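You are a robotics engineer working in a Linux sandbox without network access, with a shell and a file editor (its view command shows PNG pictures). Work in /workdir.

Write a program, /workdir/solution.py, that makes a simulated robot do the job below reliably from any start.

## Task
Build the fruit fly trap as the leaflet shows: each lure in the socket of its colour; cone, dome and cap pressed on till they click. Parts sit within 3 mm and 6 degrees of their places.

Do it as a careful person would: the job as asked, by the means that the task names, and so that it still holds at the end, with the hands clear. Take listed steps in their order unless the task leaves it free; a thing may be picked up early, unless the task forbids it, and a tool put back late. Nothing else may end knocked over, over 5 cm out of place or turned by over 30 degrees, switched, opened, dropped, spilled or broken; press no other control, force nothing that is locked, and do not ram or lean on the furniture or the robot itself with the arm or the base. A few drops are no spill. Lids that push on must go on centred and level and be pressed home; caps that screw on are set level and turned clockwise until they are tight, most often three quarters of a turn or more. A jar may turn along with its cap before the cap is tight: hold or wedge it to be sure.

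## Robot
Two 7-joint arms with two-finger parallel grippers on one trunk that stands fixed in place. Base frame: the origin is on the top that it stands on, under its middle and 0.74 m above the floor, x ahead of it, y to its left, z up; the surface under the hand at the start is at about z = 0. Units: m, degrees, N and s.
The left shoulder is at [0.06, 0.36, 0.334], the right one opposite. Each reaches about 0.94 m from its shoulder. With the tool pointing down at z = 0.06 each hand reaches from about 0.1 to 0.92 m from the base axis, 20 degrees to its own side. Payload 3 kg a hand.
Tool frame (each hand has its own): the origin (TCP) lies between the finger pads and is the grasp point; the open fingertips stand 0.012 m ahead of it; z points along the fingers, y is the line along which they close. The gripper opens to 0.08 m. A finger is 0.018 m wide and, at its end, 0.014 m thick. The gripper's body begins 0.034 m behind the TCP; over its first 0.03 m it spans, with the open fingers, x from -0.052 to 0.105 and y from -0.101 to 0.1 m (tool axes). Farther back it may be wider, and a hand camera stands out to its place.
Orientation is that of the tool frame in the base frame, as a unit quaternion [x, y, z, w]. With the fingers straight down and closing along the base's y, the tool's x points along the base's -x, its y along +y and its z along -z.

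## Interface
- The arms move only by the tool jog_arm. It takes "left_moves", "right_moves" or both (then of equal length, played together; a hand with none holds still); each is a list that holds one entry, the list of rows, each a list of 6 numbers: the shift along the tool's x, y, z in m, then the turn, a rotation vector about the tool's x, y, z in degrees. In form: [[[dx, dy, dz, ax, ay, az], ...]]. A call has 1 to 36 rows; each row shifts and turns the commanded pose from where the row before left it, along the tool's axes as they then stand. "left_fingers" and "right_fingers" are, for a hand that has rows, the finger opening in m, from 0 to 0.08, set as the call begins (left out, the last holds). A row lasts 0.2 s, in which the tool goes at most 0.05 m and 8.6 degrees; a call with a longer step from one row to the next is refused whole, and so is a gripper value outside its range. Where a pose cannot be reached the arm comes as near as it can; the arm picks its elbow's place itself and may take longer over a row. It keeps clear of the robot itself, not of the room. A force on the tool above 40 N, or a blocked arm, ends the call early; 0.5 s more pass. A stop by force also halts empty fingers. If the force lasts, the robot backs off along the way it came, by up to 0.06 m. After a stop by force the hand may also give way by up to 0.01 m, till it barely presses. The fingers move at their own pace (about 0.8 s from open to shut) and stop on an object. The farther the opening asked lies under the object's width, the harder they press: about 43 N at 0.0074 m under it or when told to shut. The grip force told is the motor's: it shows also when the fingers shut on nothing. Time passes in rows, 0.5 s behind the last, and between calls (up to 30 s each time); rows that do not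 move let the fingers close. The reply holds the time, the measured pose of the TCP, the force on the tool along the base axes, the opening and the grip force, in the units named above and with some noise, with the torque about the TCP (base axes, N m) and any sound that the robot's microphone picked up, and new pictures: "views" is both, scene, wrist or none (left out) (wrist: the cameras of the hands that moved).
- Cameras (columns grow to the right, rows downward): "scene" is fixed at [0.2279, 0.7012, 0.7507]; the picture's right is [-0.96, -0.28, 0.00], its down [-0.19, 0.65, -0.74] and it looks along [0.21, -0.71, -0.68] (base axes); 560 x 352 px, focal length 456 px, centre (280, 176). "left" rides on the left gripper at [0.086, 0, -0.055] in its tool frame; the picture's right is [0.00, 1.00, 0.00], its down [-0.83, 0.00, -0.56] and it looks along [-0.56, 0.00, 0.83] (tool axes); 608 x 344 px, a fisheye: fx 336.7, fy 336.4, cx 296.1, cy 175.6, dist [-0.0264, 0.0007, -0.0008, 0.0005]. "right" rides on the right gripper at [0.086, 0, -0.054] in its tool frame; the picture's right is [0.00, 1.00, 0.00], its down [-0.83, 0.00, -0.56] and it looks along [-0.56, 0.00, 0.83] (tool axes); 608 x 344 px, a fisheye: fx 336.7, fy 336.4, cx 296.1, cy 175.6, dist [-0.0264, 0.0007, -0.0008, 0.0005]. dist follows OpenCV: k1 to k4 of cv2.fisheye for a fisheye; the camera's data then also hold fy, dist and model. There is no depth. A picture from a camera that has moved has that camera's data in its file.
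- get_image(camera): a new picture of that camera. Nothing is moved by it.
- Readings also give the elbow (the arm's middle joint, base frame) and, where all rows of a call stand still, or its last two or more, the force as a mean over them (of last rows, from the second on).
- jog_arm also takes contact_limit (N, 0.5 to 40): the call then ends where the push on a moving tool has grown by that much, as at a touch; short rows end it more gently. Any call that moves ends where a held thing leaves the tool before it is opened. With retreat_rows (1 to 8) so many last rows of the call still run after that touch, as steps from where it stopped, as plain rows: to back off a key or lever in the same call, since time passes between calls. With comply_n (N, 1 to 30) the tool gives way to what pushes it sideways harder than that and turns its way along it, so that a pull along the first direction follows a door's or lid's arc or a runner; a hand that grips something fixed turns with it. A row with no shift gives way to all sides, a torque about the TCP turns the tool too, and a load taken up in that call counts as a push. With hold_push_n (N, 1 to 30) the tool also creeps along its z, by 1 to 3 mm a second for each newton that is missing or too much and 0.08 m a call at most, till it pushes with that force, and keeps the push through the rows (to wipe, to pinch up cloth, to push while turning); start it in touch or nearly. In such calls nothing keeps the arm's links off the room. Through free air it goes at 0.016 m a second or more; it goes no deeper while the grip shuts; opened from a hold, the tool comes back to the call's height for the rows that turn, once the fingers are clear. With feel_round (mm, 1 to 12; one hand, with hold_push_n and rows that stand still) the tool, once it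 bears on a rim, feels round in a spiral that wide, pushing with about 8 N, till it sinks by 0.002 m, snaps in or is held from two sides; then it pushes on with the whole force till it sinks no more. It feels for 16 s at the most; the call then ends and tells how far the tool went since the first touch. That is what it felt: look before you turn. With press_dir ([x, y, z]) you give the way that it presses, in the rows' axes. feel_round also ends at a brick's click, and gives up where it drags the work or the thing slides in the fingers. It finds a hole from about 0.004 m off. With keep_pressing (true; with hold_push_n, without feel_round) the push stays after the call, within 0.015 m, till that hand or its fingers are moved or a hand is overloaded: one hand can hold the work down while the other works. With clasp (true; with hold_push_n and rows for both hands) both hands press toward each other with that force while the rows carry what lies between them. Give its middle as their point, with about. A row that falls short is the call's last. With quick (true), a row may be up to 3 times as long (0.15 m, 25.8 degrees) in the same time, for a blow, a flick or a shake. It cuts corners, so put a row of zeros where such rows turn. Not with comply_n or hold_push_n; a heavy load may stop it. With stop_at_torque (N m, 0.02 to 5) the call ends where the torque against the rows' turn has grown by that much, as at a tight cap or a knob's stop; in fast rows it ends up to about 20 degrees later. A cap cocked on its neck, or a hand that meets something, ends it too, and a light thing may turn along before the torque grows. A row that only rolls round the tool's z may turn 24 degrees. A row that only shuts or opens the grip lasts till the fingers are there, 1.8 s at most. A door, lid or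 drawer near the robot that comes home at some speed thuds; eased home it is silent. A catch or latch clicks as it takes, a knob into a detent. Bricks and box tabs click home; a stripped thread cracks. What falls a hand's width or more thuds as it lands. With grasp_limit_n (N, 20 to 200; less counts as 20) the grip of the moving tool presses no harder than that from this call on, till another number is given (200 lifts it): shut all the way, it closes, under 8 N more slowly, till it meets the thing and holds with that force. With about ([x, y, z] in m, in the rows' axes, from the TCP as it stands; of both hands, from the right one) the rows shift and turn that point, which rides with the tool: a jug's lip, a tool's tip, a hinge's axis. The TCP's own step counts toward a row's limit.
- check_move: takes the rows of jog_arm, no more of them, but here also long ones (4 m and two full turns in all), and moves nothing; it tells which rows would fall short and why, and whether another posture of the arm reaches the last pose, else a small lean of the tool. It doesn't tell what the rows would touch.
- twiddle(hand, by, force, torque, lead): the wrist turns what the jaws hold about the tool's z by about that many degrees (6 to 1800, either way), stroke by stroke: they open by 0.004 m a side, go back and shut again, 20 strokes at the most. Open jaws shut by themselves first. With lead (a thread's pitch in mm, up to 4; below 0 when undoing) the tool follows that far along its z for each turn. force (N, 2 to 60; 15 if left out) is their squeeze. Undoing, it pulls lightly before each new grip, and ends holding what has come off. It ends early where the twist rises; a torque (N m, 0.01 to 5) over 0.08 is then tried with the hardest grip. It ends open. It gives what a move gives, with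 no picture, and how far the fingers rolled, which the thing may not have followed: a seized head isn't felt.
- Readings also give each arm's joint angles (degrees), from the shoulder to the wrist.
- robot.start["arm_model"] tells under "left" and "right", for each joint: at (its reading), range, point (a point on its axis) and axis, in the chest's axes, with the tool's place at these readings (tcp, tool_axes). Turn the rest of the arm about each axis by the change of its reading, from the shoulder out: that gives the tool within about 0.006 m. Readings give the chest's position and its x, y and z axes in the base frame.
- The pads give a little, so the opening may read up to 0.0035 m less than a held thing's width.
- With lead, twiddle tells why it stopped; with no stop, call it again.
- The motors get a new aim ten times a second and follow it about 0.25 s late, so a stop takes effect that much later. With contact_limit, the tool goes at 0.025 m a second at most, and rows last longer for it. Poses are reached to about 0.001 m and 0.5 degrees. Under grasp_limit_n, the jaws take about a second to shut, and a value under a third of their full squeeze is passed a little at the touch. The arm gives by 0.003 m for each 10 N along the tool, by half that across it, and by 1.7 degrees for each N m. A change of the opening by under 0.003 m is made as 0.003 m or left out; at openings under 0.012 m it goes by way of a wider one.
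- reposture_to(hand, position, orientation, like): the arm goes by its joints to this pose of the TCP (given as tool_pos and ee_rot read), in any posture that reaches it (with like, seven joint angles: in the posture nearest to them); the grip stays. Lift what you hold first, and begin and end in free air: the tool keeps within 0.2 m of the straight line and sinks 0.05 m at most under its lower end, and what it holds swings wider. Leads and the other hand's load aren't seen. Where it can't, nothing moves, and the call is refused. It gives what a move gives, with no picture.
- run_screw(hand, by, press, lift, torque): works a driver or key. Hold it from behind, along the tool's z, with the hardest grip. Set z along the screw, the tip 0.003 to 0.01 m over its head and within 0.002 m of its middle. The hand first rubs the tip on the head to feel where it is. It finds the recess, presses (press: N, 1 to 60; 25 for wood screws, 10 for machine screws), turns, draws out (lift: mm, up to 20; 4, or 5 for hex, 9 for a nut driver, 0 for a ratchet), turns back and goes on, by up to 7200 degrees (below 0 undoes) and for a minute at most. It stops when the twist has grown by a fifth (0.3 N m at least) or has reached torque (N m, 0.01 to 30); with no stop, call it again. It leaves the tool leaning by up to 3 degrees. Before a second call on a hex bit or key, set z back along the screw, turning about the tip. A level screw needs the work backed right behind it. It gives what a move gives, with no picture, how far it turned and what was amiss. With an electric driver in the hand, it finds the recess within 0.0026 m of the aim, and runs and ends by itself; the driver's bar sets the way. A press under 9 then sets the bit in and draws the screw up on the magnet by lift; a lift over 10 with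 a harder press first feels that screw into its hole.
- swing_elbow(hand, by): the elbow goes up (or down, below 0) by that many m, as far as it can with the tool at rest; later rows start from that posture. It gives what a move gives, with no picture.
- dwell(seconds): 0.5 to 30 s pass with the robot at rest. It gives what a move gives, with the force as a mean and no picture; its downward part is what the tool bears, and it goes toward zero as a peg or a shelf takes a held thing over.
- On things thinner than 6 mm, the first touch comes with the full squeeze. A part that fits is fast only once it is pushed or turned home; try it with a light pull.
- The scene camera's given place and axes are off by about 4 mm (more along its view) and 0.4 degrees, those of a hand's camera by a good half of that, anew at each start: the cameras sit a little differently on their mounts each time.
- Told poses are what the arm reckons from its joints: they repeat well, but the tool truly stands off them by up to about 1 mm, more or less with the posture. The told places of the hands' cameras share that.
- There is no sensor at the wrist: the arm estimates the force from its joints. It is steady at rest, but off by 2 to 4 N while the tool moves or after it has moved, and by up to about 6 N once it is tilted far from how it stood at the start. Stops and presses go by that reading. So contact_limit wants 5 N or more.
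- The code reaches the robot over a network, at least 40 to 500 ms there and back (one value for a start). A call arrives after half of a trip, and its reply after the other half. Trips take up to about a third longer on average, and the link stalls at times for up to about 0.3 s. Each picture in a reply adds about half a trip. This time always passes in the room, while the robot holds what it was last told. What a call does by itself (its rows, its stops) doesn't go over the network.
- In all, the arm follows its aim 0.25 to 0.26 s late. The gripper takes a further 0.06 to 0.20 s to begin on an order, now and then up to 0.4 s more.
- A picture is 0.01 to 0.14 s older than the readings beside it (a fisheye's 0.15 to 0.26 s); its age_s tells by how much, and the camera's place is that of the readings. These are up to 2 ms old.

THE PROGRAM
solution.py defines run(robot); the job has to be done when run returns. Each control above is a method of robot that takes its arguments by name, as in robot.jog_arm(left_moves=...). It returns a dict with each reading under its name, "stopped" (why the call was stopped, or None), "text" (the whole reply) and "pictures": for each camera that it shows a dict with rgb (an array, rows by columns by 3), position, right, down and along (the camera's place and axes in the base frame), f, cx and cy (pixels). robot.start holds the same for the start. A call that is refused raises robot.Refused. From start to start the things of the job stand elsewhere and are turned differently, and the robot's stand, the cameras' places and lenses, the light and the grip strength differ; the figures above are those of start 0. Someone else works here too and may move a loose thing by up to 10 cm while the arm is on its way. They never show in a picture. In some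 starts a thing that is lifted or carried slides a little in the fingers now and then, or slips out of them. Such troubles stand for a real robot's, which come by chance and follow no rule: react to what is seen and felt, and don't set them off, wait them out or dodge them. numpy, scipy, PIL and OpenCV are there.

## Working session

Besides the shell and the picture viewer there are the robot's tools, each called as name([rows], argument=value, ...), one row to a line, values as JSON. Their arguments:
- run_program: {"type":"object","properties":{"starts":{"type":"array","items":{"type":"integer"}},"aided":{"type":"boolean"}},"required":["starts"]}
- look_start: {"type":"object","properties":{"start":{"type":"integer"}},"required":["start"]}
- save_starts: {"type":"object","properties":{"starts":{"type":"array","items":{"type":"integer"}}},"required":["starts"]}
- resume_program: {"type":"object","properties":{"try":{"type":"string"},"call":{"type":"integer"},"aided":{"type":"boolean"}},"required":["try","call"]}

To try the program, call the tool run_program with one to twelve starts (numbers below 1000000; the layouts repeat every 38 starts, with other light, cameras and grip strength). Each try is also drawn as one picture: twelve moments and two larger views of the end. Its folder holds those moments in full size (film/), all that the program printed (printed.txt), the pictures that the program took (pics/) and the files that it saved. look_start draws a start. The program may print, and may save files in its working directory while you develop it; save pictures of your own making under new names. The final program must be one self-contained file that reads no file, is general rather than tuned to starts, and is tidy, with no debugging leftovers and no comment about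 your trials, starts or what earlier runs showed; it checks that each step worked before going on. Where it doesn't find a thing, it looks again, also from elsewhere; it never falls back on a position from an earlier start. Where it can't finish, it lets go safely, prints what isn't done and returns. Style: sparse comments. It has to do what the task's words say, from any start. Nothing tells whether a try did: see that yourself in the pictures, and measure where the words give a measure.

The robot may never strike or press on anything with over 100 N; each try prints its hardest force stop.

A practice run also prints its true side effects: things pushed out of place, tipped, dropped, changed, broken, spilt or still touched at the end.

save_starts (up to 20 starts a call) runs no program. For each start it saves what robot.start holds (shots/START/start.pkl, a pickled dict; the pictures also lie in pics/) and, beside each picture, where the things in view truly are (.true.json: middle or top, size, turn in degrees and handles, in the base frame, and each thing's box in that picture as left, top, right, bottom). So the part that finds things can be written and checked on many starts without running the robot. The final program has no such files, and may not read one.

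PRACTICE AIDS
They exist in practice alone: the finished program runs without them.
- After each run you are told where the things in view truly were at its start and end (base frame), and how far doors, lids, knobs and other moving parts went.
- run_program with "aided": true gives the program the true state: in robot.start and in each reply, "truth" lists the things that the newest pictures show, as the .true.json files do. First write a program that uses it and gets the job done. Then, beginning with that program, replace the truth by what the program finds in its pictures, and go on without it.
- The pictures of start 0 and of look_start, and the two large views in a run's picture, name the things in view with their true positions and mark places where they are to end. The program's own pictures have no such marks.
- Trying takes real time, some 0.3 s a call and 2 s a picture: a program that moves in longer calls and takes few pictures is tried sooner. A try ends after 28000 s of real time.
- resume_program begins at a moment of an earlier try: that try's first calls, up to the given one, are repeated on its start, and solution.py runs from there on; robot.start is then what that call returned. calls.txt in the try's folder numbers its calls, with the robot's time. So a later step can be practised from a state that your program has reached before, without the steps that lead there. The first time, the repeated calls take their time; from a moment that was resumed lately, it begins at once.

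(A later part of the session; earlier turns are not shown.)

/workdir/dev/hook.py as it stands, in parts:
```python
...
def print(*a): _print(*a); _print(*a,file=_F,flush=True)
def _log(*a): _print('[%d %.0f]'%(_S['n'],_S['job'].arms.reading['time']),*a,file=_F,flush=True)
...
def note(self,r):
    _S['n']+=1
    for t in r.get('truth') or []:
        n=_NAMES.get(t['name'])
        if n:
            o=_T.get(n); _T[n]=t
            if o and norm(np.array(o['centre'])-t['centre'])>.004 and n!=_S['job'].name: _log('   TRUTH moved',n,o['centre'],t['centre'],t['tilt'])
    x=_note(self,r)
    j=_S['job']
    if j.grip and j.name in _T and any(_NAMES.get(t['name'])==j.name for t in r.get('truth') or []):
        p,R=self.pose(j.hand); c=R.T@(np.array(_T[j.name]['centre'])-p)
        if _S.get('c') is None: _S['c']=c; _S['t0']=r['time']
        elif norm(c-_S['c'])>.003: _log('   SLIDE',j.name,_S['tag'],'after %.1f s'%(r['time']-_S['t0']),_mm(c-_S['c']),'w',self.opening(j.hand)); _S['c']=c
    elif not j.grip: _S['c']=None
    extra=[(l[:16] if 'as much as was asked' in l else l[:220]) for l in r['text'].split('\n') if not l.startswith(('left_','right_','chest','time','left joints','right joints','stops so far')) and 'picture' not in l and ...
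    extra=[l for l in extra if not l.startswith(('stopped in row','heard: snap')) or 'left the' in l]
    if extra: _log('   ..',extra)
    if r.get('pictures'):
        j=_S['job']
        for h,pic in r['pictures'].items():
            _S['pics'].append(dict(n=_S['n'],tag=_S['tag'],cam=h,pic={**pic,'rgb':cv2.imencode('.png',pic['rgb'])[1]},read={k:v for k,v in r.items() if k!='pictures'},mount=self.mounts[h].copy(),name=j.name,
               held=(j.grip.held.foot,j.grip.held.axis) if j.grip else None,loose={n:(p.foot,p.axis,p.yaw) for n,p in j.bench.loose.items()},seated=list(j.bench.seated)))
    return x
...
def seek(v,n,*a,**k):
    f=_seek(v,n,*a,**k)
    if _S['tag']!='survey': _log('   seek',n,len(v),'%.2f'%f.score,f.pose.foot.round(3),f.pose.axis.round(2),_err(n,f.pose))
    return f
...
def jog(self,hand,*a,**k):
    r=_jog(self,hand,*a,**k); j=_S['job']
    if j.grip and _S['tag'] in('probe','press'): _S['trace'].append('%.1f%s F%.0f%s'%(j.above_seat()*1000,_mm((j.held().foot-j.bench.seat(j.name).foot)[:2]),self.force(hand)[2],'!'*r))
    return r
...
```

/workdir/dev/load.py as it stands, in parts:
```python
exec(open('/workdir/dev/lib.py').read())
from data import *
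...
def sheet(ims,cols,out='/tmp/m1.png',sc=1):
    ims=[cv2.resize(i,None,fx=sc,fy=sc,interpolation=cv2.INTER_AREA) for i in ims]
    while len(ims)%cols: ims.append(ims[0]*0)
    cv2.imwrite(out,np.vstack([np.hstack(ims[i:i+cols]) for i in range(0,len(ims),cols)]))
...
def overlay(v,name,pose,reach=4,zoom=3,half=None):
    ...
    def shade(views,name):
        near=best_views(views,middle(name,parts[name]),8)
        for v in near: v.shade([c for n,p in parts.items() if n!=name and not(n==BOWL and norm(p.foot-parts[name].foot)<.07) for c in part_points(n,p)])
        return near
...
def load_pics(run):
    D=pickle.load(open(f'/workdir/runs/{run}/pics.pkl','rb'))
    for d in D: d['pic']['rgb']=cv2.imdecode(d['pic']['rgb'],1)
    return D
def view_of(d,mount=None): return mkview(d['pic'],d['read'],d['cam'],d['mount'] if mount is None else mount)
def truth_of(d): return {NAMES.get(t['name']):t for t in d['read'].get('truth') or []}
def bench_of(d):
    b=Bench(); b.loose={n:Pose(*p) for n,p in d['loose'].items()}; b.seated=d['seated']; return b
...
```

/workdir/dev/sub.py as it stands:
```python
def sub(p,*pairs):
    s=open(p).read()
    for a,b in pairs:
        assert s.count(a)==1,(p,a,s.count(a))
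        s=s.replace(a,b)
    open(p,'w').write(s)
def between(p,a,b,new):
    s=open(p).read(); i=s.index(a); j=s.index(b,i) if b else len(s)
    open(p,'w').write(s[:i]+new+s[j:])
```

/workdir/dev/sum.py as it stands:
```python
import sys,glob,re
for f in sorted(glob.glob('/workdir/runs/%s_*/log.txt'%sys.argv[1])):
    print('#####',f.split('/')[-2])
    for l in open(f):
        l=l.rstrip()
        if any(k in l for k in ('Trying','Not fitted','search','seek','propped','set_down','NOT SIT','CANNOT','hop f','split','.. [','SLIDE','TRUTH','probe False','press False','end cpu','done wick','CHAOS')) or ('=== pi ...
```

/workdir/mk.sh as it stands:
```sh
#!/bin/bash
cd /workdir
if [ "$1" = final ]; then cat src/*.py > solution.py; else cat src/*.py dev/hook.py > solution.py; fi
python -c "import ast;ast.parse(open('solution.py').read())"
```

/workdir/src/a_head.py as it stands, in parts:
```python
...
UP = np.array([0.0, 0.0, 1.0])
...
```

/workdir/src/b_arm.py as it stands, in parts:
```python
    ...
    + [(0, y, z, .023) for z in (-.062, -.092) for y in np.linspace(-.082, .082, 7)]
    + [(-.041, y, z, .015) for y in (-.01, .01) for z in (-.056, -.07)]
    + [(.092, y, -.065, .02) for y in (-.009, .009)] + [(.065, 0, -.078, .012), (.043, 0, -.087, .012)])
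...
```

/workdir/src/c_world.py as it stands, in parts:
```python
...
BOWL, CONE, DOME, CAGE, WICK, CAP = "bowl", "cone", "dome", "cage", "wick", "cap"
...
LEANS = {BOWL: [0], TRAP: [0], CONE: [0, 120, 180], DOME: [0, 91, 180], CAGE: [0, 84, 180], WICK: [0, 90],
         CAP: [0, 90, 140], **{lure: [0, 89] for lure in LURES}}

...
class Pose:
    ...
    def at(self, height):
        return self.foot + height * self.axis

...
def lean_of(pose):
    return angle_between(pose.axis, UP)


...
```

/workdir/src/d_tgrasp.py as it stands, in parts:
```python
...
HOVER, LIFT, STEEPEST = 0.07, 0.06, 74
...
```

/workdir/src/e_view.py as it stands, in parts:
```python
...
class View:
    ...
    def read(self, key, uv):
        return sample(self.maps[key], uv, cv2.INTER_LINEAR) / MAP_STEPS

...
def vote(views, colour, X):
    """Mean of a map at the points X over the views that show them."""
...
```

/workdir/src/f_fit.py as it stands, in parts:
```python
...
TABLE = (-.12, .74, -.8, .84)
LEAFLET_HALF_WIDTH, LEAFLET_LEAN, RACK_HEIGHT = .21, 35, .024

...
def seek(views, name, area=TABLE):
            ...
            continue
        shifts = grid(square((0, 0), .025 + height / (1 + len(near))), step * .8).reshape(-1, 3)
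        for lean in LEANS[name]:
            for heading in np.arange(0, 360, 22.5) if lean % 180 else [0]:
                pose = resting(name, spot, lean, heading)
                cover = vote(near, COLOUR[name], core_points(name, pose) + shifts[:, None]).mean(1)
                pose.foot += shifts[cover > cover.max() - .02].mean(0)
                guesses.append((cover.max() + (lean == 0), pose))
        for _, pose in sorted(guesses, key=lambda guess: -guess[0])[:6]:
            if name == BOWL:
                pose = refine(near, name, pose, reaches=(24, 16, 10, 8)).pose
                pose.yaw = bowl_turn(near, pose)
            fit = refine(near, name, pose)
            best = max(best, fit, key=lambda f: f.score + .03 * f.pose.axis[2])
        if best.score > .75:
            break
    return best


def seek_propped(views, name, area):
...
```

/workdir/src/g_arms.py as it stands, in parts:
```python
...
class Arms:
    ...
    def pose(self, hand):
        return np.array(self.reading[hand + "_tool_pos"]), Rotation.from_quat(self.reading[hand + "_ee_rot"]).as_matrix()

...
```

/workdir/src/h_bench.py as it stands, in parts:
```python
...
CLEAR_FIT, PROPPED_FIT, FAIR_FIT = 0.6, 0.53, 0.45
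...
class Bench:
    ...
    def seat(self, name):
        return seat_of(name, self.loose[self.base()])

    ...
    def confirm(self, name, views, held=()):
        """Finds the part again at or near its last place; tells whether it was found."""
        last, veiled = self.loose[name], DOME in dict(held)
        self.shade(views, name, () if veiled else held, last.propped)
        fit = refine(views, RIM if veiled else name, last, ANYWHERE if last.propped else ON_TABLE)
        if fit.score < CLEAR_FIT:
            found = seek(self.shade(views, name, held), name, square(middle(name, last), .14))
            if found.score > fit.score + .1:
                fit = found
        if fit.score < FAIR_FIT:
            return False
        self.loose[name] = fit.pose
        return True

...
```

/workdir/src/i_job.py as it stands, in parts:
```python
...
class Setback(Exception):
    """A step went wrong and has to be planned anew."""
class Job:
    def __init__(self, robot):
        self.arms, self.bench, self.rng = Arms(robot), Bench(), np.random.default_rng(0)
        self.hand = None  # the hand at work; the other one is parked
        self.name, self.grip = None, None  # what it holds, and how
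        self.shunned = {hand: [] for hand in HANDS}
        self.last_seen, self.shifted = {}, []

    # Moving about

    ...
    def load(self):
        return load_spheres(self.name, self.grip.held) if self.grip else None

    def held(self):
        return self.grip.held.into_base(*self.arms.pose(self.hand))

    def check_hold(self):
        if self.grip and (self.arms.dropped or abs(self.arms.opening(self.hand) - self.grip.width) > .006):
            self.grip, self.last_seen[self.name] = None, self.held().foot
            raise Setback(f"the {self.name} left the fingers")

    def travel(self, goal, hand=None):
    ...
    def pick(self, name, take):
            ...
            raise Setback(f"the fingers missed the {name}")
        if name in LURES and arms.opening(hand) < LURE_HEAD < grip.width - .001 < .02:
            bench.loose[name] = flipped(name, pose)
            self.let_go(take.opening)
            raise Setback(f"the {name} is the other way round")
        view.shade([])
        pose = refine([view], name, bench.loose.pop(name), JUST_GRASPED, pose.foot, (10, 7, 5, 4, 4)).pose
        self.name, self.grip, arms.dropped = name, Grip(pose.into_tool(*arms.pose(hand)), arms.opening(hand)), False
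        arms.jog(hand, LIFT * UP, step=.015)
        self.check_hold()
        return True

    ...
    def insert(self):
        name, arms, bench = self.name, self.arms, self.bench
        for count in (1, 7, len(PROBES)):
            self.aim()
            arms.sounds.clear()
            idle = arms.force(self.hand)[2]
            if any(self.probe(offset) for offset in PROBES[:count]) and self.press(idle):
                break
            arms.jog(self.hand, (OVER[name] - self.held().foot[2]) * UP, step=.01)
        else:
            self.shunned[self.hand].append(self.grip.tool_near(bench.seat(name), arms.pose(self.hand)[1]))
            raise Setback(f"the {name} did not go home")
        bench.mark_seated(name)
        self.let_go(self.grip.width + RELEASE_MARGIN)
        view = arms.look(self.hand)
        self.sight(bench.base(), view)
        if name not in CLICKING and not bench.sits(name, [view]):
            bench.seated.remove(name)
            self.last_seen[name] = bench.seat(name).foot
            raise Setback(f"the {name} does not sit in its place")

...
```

View /tmp/m1.png

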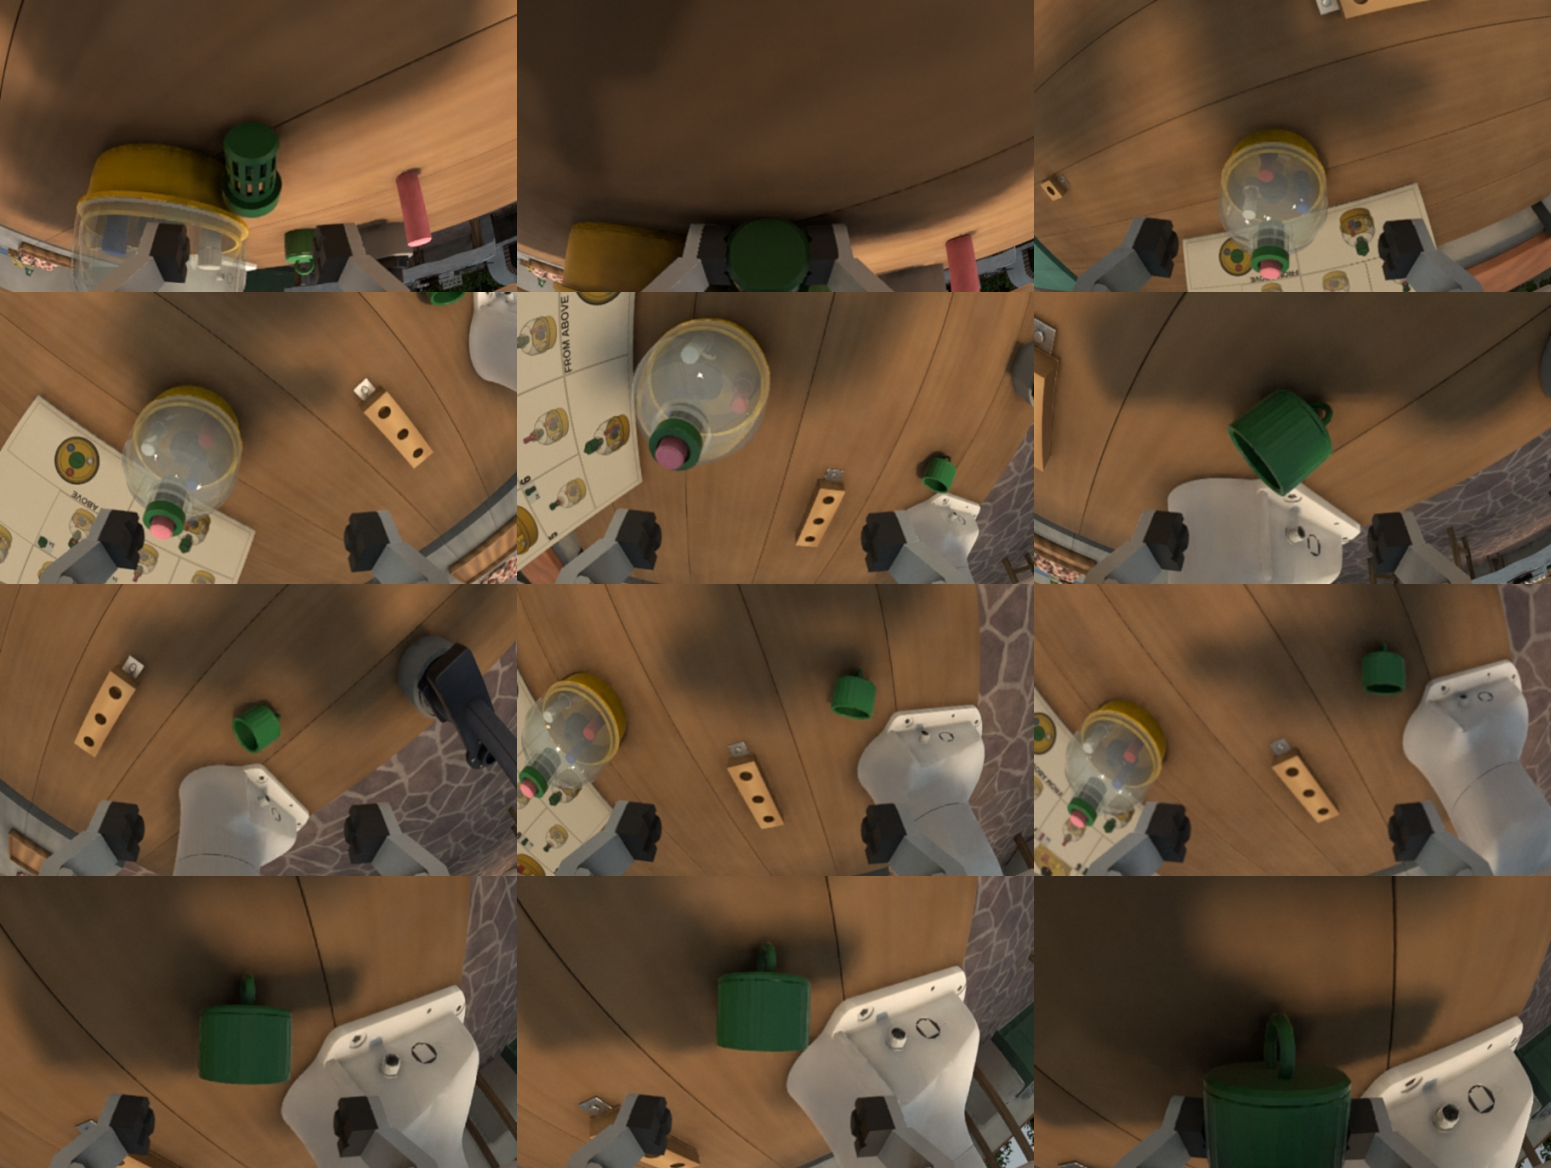

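```bash
cd /workdir; export OMP_NUM_THREADS=1 OPENBLAS_NUM_THREADS=1; cat > /tmp/e4.py <<'EOF'
import sys; sys.path.insert(0,'/workdir/dev')
from sub import *
sub('src/c_world.py',("CAP: [0, 90, 140]","CAP: [0, 90, 131, 142]"))
sub('src/b_arm.py',("[(-.041, y, z, .015) for y in (-.01, .01) for z in (-.056, -.07)]","[(-.042, y, z, .013) for y in (-.02, 0, .02) for z in (-.054, -.07)]"))
sub('src/i_job.py',("""            self.grip, self.last_seen[self.name] = None, self.held().foot
            raise Setback(f"the {self.name} left the fingers")
""","""            self.grip = None
            raise Setback(f"the {self.name} left the fingers")
        if self.grip:
            self.last_seen[self.name] = self.held().foot
"""),
("        arms.jog(hand, LIFT * UP, step=.015)\n        self.check_hold()","        self.last_seen[name] = pose.foot\n        arms.jog(hand, LIFT * UP, step=.015)\n        self.check_hold()"),
("            self.last_seen[name] = bench.seat(name).foot\n",""))
sub('dev/hook.py',("    if extra: _log","""    st=[l for l in r['text'].split('\\n') if l.startswith('stops so far')]
    if st and st!=_S.get('st'): _S['st']=st; _log('   FORCE STOP',_S['tag'],[l[:150] for l in r['text'].split('\\n') if 'stop' in l or 'force' in l or 'width' in l])
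    if extra: _log"""))
sub('dev/sum.py',("'CHAOS'","'CHAOS','FORCE'"))
EOF
python /tmp/e4.py; cat > dev/t16.py <<'EOF'
exec(open('/workdir/dev/load.py').read())
import time
D={d['n']:d for d in load_pics('021_start25')}
ims=[]
for ns in [(224,226),(224,226,228),(230,),(234,236),(234,236,241),(246,),(248,)]:
    V=[view_of(D[n]) for n in ns]; B=bench_of(D[ns[-1]]); B.shade(V,CAP); t=time.time()
    f=seek(V,CAP); print(ns,'%.2f'%f.score,f.pose.axis.round(2),f.pose.at(.028).round(3),truth_of(D[ns[-1]])[CAP]['centre'],'%.1fs'%(time.time()-t))
    ims.append(overlay(V[-1],CAP,f.pose))
sheet(ims,4)
EOF
python dev/t16.py
```

```text
(224, 226) 0.53 [ 0.62  0.01 -0.79] [0.13  0.208 0.025] [0.118, 0.205, 0.023] 0.1s
(224, 226, 228) 0.67 [-0.11 -0.99  0.  ] [0.121 0.2   0.024] [0.118, 0.205, 0.023] 0.2s
(230,) 0.52 [ 0.67  0.34 -0.66] [0.128 0.212 0.022] [0.118, 0.205, 0.023] 0.1s
(234, 236) 0.60 [-0.84  0.54  0.  ] [0.114 0.218 0.024] [0.118, 0.205, 0.023] 0.2s
(234, 236, 241) 0.69 [-0.35 -0.67 -0.66] [0.119 0.204 0.022] [0.118, 0.205, 0.023] 0.3s
(246,) 0.31 [0. 0. 1.] [0.127 0.222 0.028] [0.118, 0.205, 0.023] 0.1s
(248,) 0.70 [-0.47 -0.59 -0.66] [0.118 0.206 0.022] [0.118, 0.205, 0.023] 0.1s
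```

View /tmp/m1.png

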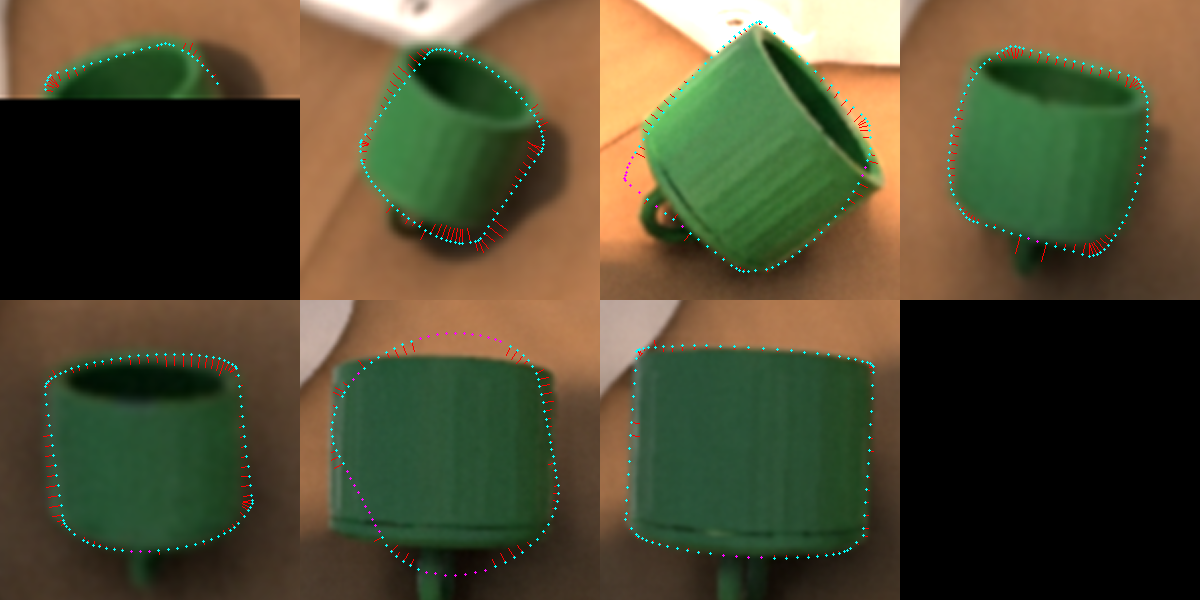

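```bash
cd /workdir; export OMP_NUM_THREADS=1 OPENBLAS_NUM_THREADS=1; cat > /tmp/e5.py <<'EOF'
import sys; sys.path.insert(0,'/workdir/dev')
from sub import *
sub('src/f_fit.py',("""key=lambda guess: -guess[0])[:6]:
            if name == BOWL:""","""key=lambda guess: -guess[0])[:8 if height > 2 * radius else None]:
            if name == BOWL:"""),
("""            best = max(best, fit, key=lambda f: f.score + .03 * f.pose.axis[2])
        if best.score > .75:
            break
""","""            best = max(best, fit, key=lambda f: f.score + .03 * f.pose.axis[2])
            if best.score > .8 and lean_of(best.pose) < 1:
                return best
        if best.score > .75:
            break
"""))
EOF
python /tmp/e5.py; python dev/t16.py
```

```text
(224, 226) 0.66 [0.2  0.98 0.  ] [0.123 0.22  0.024] [0.118, 0.205, 0.023] 0.6s
(224, 226, 228) 0.79 [-0.56  0.5  -0.66] [0.119 0.214 0.022] [0.118, 0.205, 0.023] 1.2s
(230,) 0.73 [-0.42 -0.63 -0.66] [0.12  0.205 0.022] [0.118, 0.205, 0.023] 0.6s
(234, 236) 0.74 [-0.4  -0.64 -0.66] [0.119 0.205 0.022] [0.118, 0.205, 0.023] 1.1s
(234, 236, 241) 0.70 [-0.37 -0.66 -0.66] [0.119 0.204 0.022] [0.118, 0.205, 0.023] 1.6s
(246,) 0.70 [-0.43 -0.62 -0.66] [0.119 0.205 0.022] [0.118, 0.205, 0.023] 0.6s
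(248,) 0.70 [-0.47 -0.59 -0.66] [0.118 0.206 0.022] [0.118, 0.205, 0.023] 0.6s
```

```bash
cd /workdir; export OMP_NUM_THREADS=1 OPENBLAS_NUM_THREADS=1; cat > /tmp/e6.py <<'EOF'
import sys; sys.path.insert(0,'/workdir/dev')
from sub import *
sub('src/f_fit.py',("""            best = max(best, fit, key=lambda f: f.score + .03 * f.pose.axis[2])
""","""            if name == CAP:
                at_loop, at_mouth = vote(near, "green", fit.pose.at(np.array([CAP_LOOP, height - CAP_LOOP])[..., None])).mean(1)
                fit.score += .12 * (at_loop - at_mouth)
            best = max(best, fit, key=lambda f: f.score + .03 * f.pose.axis[2])
"""),
("LEAFLET_HALF_WIDTH, LEAFLET_LEAN","CAP_LOOP = np.array([.039, .053, .055])  # where the cap's axis passes through its loop\nLEAFLET_HALF_WIDTH, LEAFLET_LEAN"))
sub('src/h_bench.py',("        if fit.score < CLEAR_FIT:\n            found = seek","        if fit.score < CLEAR_FIT or name in (CAP, CONE) and lean_of(last) > 45:\n            found = seek"))
sub('dev/t16.py',("(248,)]","(248,),(257,),(262,),(264,),(275,277),(279,)]"),("V=[view_of","ns=[min(D,key=lambda m:abs(m-n)) for n in ns]; V=[view_of"))
EOF
python /tmp/e6.py; python dev/t16.py
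```

```text
[224, 226] 0.69 [0.2  0.98 0.  ] [0.123 0.22  0.024] [0.118, 0.205, 0.023] 0.7s
[224, 226, 228] 0.79 [-0.56  0.5  -0.66] [0.119 0.214 0.022] [0.118, 0.205, 0.023] 1.3s
[230] 0.77 [-0.42 -0.63 -0.66] [0.12  0.205 0.022] [0.118, 0.205, 0.023] 0.6s
[234, 236] 0.78 [-0.4  -0.64 -0.66] [0.119 0.205 0.022] [0.118, 0.205, 0.023] 1.1s
[234, 236, 241] 0.72 [-0.37 -0.66 -0.66] [0.119 0.204 0.022] [0.118, 0.205, 0.023] 1.5s
[246] 0.76 [-0.43 -0.62 -0.66] [0.119 0.205 0.022] [0.118, 0.205, 0.023] 0.6s
[248] 0.78 [-0.47 -0.59 -0.66] [0.118 0.206 0.022] [0.118, 0.205, 0.023] 0.5s
[257] 0.30 [-0.96  0.29  0.  ] [0.227 0.085 0.024] [0.229, 0.082, 0.058] 0.5s
[262] 0.77 [-0.95  0.3   0.  ] [0.228 0.073 0.024] [0.228, 0.072, 0.024] 0.6s
[265] 0.70 [-0.95  0.31  0.  ] [0.227 0.073 0.024] [0.228, 0.072, 0.024] 0.6s
[275, 277] 0.81 [0. 0. 1.] [0.232 0.141 0.028] [0.233, 0.141, 0.028] 0.1s
[279] 0.85 [0. 0. 1.] [0.233 0.14  0.028] [0.233, 0.141, 0.028] 0.1s
```

View /tmp/m1.png

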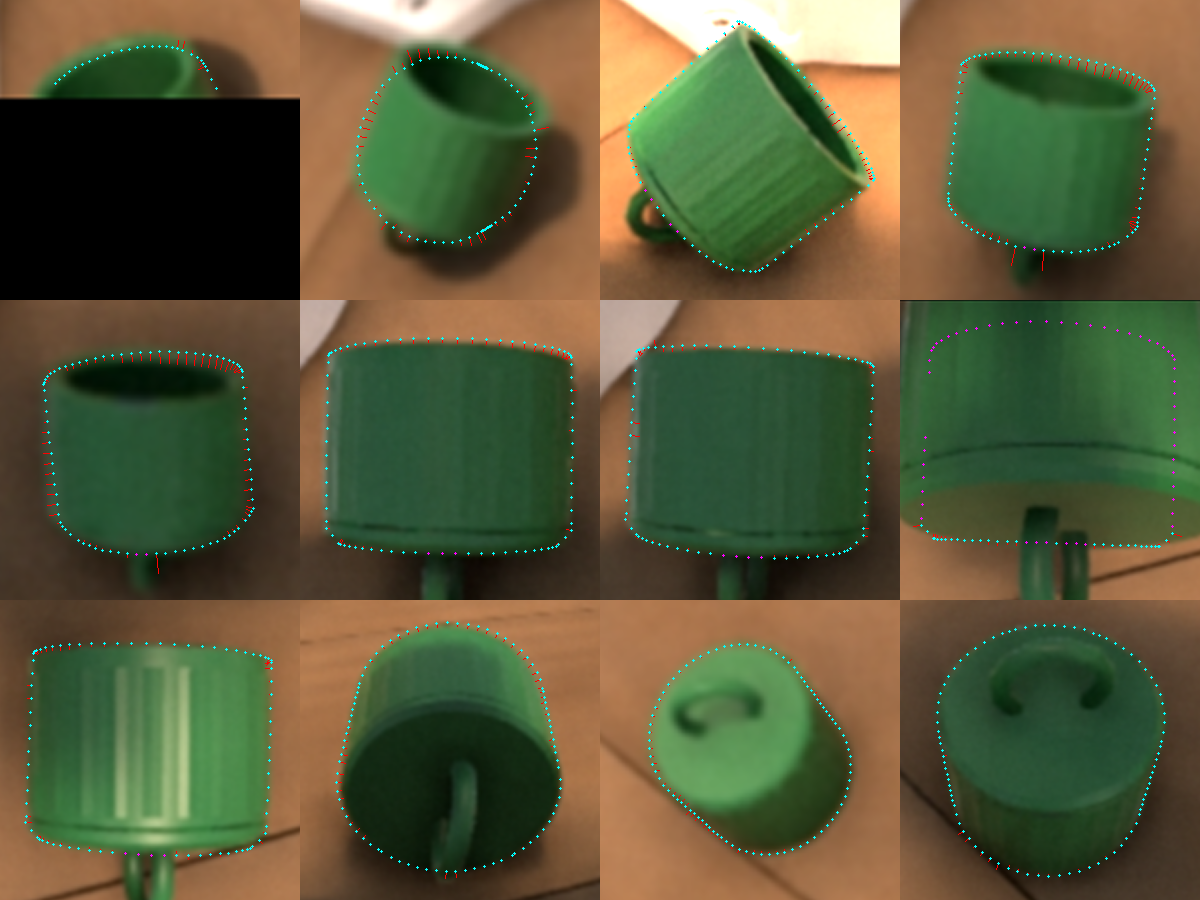

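```bash
cd /workdir; sed -i 's/CAP_LOOP = np.array(\[.039, .053, .055\])/CAP_LOOP = np.array([.052, .055])/' src/f_fit.py; ./mk.sh
```

```text
(no output)
```

run_program(starts=[26,27,28,29,30,31,32,33,34,35], aided=true)

```text
start 26: the program ran to its end; ended at 408 s after 236 calls; force stops 0; side effects: none; picture: runs/022_start26/film.png
truly, at the start (base frame, m): trap bowl middle [0.404, 0.318, 0.024], turned 146.0 degrees; red lure middle [0.464, 0.067, 0.032], turned -73.0 degrees; white lure middle [0.437, 0.441, 0.032], turned 118.0 degrees; blue lure middle [0.15, 0.204, 0.032], turned -117.0 degrees; green wick cage middle [0.22, -0.428, 0.027], turned 14.0 degrees; pink wick middle [0.114, -0.056, 0.03], turned -78.0 degrees; black entry cone middle [0.179, 0.061, 0.015], turned 132.0 degrees; clear dome middle [0.375, -0.071, 0.054], turned 98.0 degrees; green hanger cap middle [0.281, 0.09, 0.028], turned 94.0 degrees; leaflet middle [0.662, 0.229, 0.133], turned -94.0 degrees
truly, at the end (base frame, m): trap bowl middle [0.406, 0.321, 0.024], turned 145.0 degrees; red lure middle [0.383, 0.288, 0.036], turned 32.0 degrees; white lure middle [0.445, 0.317, 0.036], turned -87.0 degrees; blue lure middle [0.389, 0.357, 0.036], turned -120.0 degrees; green wick cage middle [0.406, 0.321, 0.133], turned -124.0 degrees; pink wick middle [0.407, 0.32, 0.14], turned -63.0 degrees; black entry cone middle [0.406, 0.321, 0.049], turned 108.0 degrees; clear dome middle [0.406, 0.321, 0.094], turned 118.0 degrees; green hanger cap middle [0.406, 0.321, 0.168], turned 91.0 degrees

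start 27: the program ran to its end; ended at 398 s after 226 calls; force stops 0; side effects: none; picture: runs/022_start27/film.png
truly, at the start (base frame, m): trap bowl middle [0.412, 0.518, 0.024], turned 1.0 degrees; red lure middle [0.315, 0.653, 0.032], turned -88.0 degrees; white lure middle [0.18, 0.631, 0.032], turned 160.0 degrees; blue lure middle [0.246, 0.508, 0.032], turned 37.0 degrees; green wick cage middle [0.475, 0.078, 0.027], turned 54.0 degrees; pink wick middle [0.43, -0.183, 0.03], turned -170.0 degrees; black entry cone middle [0.42, 0.402, 0.015], turned -112.0 degrees; clear dome middle [0.156, 0.103, 0.054], turned 45.0 degrees; green hanger cap middle [0.339, 0.076, 0.028], turned -39.0 degrees; leaflet middle [0.621, 0.453, 0.133], turned -95.0 degrees
truly, at the end (base frame, m): trap bowl middle [0.413, 0.516, 0.024], turned 0.0 degrees; red lure middle [0.413, 0.556, 0.036], turned -113.0 degrees; white lure middle [0.379, 0.496, 0.036], turned 133.0 degrees; blue lure middle [0.448, 0.496, 0.036], turned -21.0 degrees; black entry cone middle [0.413, 0.516, 0.049], turned -124.0 degrees; clear dome middle [0.413, 0.516, 0.094], turned 119.0 degrees; green hanger cap middle [0.413, 0.516, 0.168], turned 36.0 degrees

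start 28: the program ran to its end; ended at 431 s after 254 calls; force stops 0; side effects: none; picture: runs/022_start28/film.png
truly, at the start (base frame, m): trap bowl middle [0.312, 0.024, 0.024], turned 71.0 degrees; white lure middle [0.426, 0.134, 0.032], turned -42.0 degrees; blue lure middle [0.409, 0.188, 0.032], turned -52.0 degrees; green wick cage middle [0.441, -0.204, 0.027], turned -134.0 degrees; pink wick middle [0.134, -0.514, 0.03], turned 174.0 degrees; black entry cone middle [0.466, -0.035, 0.015], turned -97.0 degrees; clear dome middle [0.295, -0.21, 0.054], turned -57.0 degrees; green hanger cap middle [0.457, -0.109, 0.028], turned -129.0 degrees; leaflet middle [0.665, 0.042, 0.133], turned -91.0 degrees
truly, at the end (base frame, m): trap bowl middle [0.318, 0.019, 0.024], turned 72.0 degrees; red lure middle [0.28, 0.032, 0.036], turned 153.0 degrees; white lure middle [0.326, -0.02, 0.036], turned -51.0 degrees; blue lure middle [0.348, 0.046, 0.036], turned -76.0 degrees; green wick cage middle [0.319, 0.02, 0.133], turned -126.0 degrees; black entry cone middle [0.318, 0.019, 0.049], turned -136.0 degrees; clear dome middle [0.318, 0.019, 0.094], turned 21.0 degrees; green hanger cap middle [0.318, 0.019, 0.168], turned -119.0 degrees
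Trying again: the wick does not sit in its place.

start 29: the program ran to its end; ended at 508 s after 250 calls; force stops 0; side effects: none; picture: runs/022_start29/film.png
truly, at the start (base frame, m): trap bowl middle [0.364, 0.045, 0.024], turned -87.0 degrees; red lure middle [0.384, 0.519, 0.032], turned 52.0 degrees; white lure middle [0.382, 0.147, 0.032], turned -2.0 degrees; blue lure middle [0.381, 0.311, 0.032], turned -24.0 degrees; green wick cage middle [0.495, -0.014, 0.027], turned -105.0 degrees; black entry cone middle [0.443, 0.268, 0.015], turned 3.0 degrees; clear dome middle [0.551, -0.17, 0.054], turned -166.0 degrees; green hanger cap middle [0.199, 0.052, 0.028], turned -105.0 degrees; leaflet middle [0.65, 0.286, 0.133], turned -89.0 degrees
truly, at the end (base frame, m): trap bowl middle [0.368, 0.045, 0.024], turned -88.0 degrees; red lure middle [0.408, 0.047, 0.036], turned -59.0 degrees; white lure middle [0.347, 0.079, 0.036], turned -122.0 degrees; blue lure middle [0.35, 0.01, 0.036], turned -34.0 degrees; green wick cage middle [0.368, 0.045, 0.133], turned -139.0 degrees; pink wick middle [0.369, 0.045, 0.14], turned -53.0 degrees; black entry cone middle [0.368, 0.045, 0.049], turned -1.0 degrees; clear dome middle [0.368, 0.045, 0.094], turned -132.0 degrees; green hanger cap middle [0.368, 0.045, 0.168], turned -71.0 degrees

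start 30: the program ran to its end; ended at 445 s after 268 calls; force stops 0; side effects: none; picture: runs/022_start30/film.png
truly, at the start (base frame, m): trap bowl middle [0.429, 0.172, 0.024], turned 15.0 degrees; red lure middle [0.288, -0.004, 0.032], turned -118.0 degrees; white lure middle [0.459, 0.288, 0.032], turned 67.0 degrees; blue lure middle [0.108, 0.171, 0.032], turned -9.0 degrees; green wick cage middle [0.203, -0.172, 0.027], turned 113.0 degrees; pink wick middle [0.281, -0.389, 0.03], turned 155.0 degrees; black entry cone middle [0.2, 0.192, 0.015], turned 74.0 degrees; clear dome middle [0.38, -0.126, 0.054], turned -1.0 degrees; green hanger cap middle [0.456, -0.269, 0.028], turned -129.0 degrees; leaflet middle [0.672, -0.001, 0.133], turned -93.0 degrees
truly, at the end (base frame, m): trap bowl middle [0.431, 0.173, 0.024], turned 15.0 degrees; red lure middle [0.421, 0.212, 0.036], turned -75.0 degrees; white lure middle [0.403, 0.145, 0.036], turned 49.0 degrees; blue lure middle [0.47, 0.163, 0.036], turned -162.0 degrees; green wick cage middle [0.432, 0.173, 0.133], turned 129.0 degrees; black entry cone middle [0.431, 0.173, 0.049], turned 86.0 degrees; clear dome middle [0.431, 0.173, 0.094], turned 35.0 degrees; green hanger cap middle [0.431, 0.173, 0.168], turned -101.0 degrees
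Trying again: the cage left the fingers.
Trying again: the wick does not sit in its place.

start 31: the program ran to its end; ended at 516 s after 269 calls; force stops 0; side effects: none; picture: runs/022_start31/film.png
truly, at the start (base frame, m): trap bowl middle [0.356, -0.096, 0.024], turned -98.0 degrees; red lure middle [0.253, 0.12, 0.032], turned 45.0 degrees; white lure middle [0.341, 0.164, 0.032], turned -113.0 degrees; blue lure middle [0.086, 0.057, 0.032], turned 154.0 degrees; green wick cage middle [0.483, -0.407, 0.027], turned -115.0 degrees; pink wick middle [0.121, -0.076, 0.03], turned -87.0 degrees; black entry cone middle [0.344, 0.349, 0.015], turned 6.0 degrees; clear dome middle [0.009, -0.189, 0.054], turned -19.0 degrees; green hanger cap middle [0.22, 0.004, 0.028], turned 43.0 degrees; leaflet middle [0.569, 0.052, 0.133], turned -88.0 degrees
truly, at the end (base frame, m): trap bowl middle [0.356, -0.096, 0.024], turned -98.0 degrees; red lure middle [0.396, -0.102, 0.036], turned 16.0 degrees; white lure middle [0.341, -0.06, 0.036], turned -127.0 degrees; blue lure middle [0.332, -0.128, 0.036], turned -176.0 degrees; green wick cage middle [0.357, -0.096, 0.133], turned -22.0 degrees; black entry cone middle [0.356, -0.096, 0.049], turned -69.0 degrees; clear dome middle [0.356, -0.096, 0.094], turned -152.0 degrees; green hanger cap middle [0.356, -0.096, 0.168], turned 28.0 degrees
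Trying again: the blue lure does not sit in its place.
Trying again: the left arm found no way.
Trying again: the left arm found no way.

start 32: the program ran to its end; ended at 375 s after 220 calls; force stops 0; side effects: none; picture: runs/022_start32/film.png
truly, at the start (base frame, m): trap bowl middle [0.214, 0.042, 0.024], turned 12.0 degrees; red lure middle [0.322, 0.171, 0.032], turned -14.0 degrees; white lure middle [0.499, 0.171, 0.032], turned -100.0 degrees; blue lure middle [0.227, 0.191, 0.032], turned 151.0 degrees; green wick cage middle [0.49, -0.059, 0.027], turned -48.0 degrees; pink wick middle [0.469, -0.227, 0.03], turned -45.0 degrees; black entry cone middle [0.412, 0.304, 0.015], turned -153.0 degrees; clear dome middle [0.206, -0.194, 0.054], turned -135.0 degrees; green hanger cap middle [0.487, -0.31, 0.028], turned -42.0 degrees; leaflet middle [0.655, 0.197, 0.133], turned -88.0 degrees
truly, at the end (base frame, m): trap bowl middle [0.216, 0.044, 0.024], turned 11.0 degrees; red lure middle [0.208, 0.083, 0.036], turned -111.0 degrees; white lure middle [0.185, 0.018, 0.036], turned -27.0 degrees; blue lure middle [0.253, 0.031, 0.036], turned 129.0 degrees; green wick cage middle [0.215, 0.044, 0.133], turned -48.0 degrees; pink wick middle [0.215, 0.044, 0.14], turned 38.0 degrees; black entry cone middle [0.216, 0.044, 0.049], turned -153.0 degrees; clear dome middle [0.216, 0.044, 0.094], turned -119.0 degrees; green hanger cap middle [0.216, 0.044, 0.168], turned -51.0 degrees

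start 33: the program ran to its end; ended at 468 s after 260 calls; force stops 0; side effects: none; picture: runs/022_start33/film.png
truly, at the start (base frame, m): trap bowl middle [0.217, -0.04, 0.024], turned 2.0 degrees; red lure middle [0.324, -0.067, 0.032], turned -8.0 degrees; white lure middle [0.295, 0.089, 0.032], turned 9.0 degrees; blue lure middle [0.301, 0.144, 0.032], turned -35.0 degrees; green wick cage middle [0.054, -0.1, 0.027], turned -84.0 degrees; pink wick middle [0.13, -0.183, 0.03], turned 150.0 degrees; black entry cone middle [0.414, 0.155, 0.015], turned -39.0 degrees; clear dome middle [0.322, -0.207, 0.054], turned -177.0 degrees; green hanger cap middle [0.152, 0.079, 0.028], turned -163.0 degrees; leaflet middle [0.563, -0.025, 0.133], turned -90.0 degrees
truly, at the end (base frame, m): trap bowl middle [0.221, -0.043, 0.024], turned 2.0 degrees; red lure middle [0.219, -0.003, 0.036], turned -68.0 degrees; white lure middle [0.187, -0.065, 0.036], turned 178.0 degrees; blue lure middle [0.256, -0.062, 0.036], turned -127.0 degrees; green wick cage middle [0.221, -0.044, 0.133], turned -27.0 degrees; pink wick middle [0.222, -0.044, 0.14], turned 135.0 degrees; black entry cone middle [0.221, -0.043, 0.049], turned -53.0 degrees; clear dome middle [0.221, -0.043, 0.094], turned 95.0 degrees; green hanger cap middle [0.221, -0.043, 0.168], turned 140.0 degrees
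Trying again: the wick does not sit in its place.

start 34: the program ran to its end; ended at 587 s after 340 calls; force stops 0; side effects: none; picture: runs/022_start34/film.png
truly, at the start (base frame, m): trap bowl middle [0.376, 0.118, 0.024], turned -28.0 degrees; red lure middle [0.159, 0.449, 0.008], turned 152.0 degrees; white lure middle [0.305, 0.332, 0.032], turned -70.0 degrees; blue lure middle [0.184, 0.09, 0.032], turned -122.0 degrees; pink wick middle [0.353, -0.115, 0.03], turned -174.0 degrees; black entry cone middle [0.293, 0.461, 0.015], turned -131.0 degrees; clear dome middle [0.51, -0.268, 0.054], turned -47.0 degrees; green hanger cap middle [0.208, 0.019, 0.028], turned -30.0 degrees; leaflet middle [0.607, 0.197, 0.133], turned -95.0 degrees
truly, at the end (base frame, m): trap bowl middle [0.374, 0.121, 0.024], turned -28.0 degrees; red lure middle [0.392, 0.156, 0.036], turned -79.0 degrees; white lure middle [0.333, 0.119, 0.036], turned -73.0 degrees; blue lure middle [0.395, 0.087, 0.036], turned -168.0 degrees; green wick cage middle [0.373, 0.12, 0.133], turned -2.0 degrees; black entry cone middle [0.374, 0.121, 0.049], turned 12.0 degrees; clear dome middle [0.374, 0.121, 0.094], turned 31.0 degrees; green hanger cap middle [0.374, 0.121, 0.168], turned -69.0 degrees
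Trying again: the cap left the fingers.

start 35: the program ran to its end; ended at 555 s after 294 calls; force stops 0; side effects: none; picture: runs/022_start35/film.png
truly, at the start (base frame, m): trap bowl middle [0.161, 0.073, 0.024], turned -84.0 degrees; red lure middle [0.219, 0.2, 0.032], turned -163.0 degrees; white lure middle [0.249, 0.268, 0.032], turned -49.0 degrees; blue lure middle [0.351, 0.294, 0.032], turned 100.0 degrees; green wick cage middle [0.539, -0.006, 0.027], turned -62.0 degrees; pink wick middle [0.385, -0.292, 0.03], turned 115.0 degrees; black entry cone middle [0.409, -0.02, 0.015], turned 144.0 degrees; clear dome middle [0.199, -0.132, 0.054], turned -49.0 degrees; green hanger cap middle [0.472, 0.091, 0.028], turned 78.0 degrees; leaflet middle [0.519, 0.382, 0.133], turned -77.0 degrees
truly, at the end (base frame, m): trap bowl middle [0.16, 0.075, 0.024], turned -84.0 degrees; red lure middle [0.2, 0.079, 0.036], turned -151.0 degrees; white lure middle [0.137, 0.107, 0.036], turned 22.0 degrees; blue lure middle [0.144, 0.038, 0.036], turned 172.0 degrees; green wick cage middle [0.159, 0.074, 0.133], turned -158.0 degrees; pink wick middle [0.16, 0.075, 0.14], turned 65.0 degrees; black entry cone middle [0.16, 0.075, 0.049], turned -172.0 degrees; clear dome middle [0.16, 0.075, 0.094], turned -73.0 degrees; green hanger cap middle [0.16, 0.075, 0.168], turned -17.0 degrees
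Trying again: the cap left the fingers.
Trying again: the cap left the fingers.
Trying again: the cap left the fingers.
```

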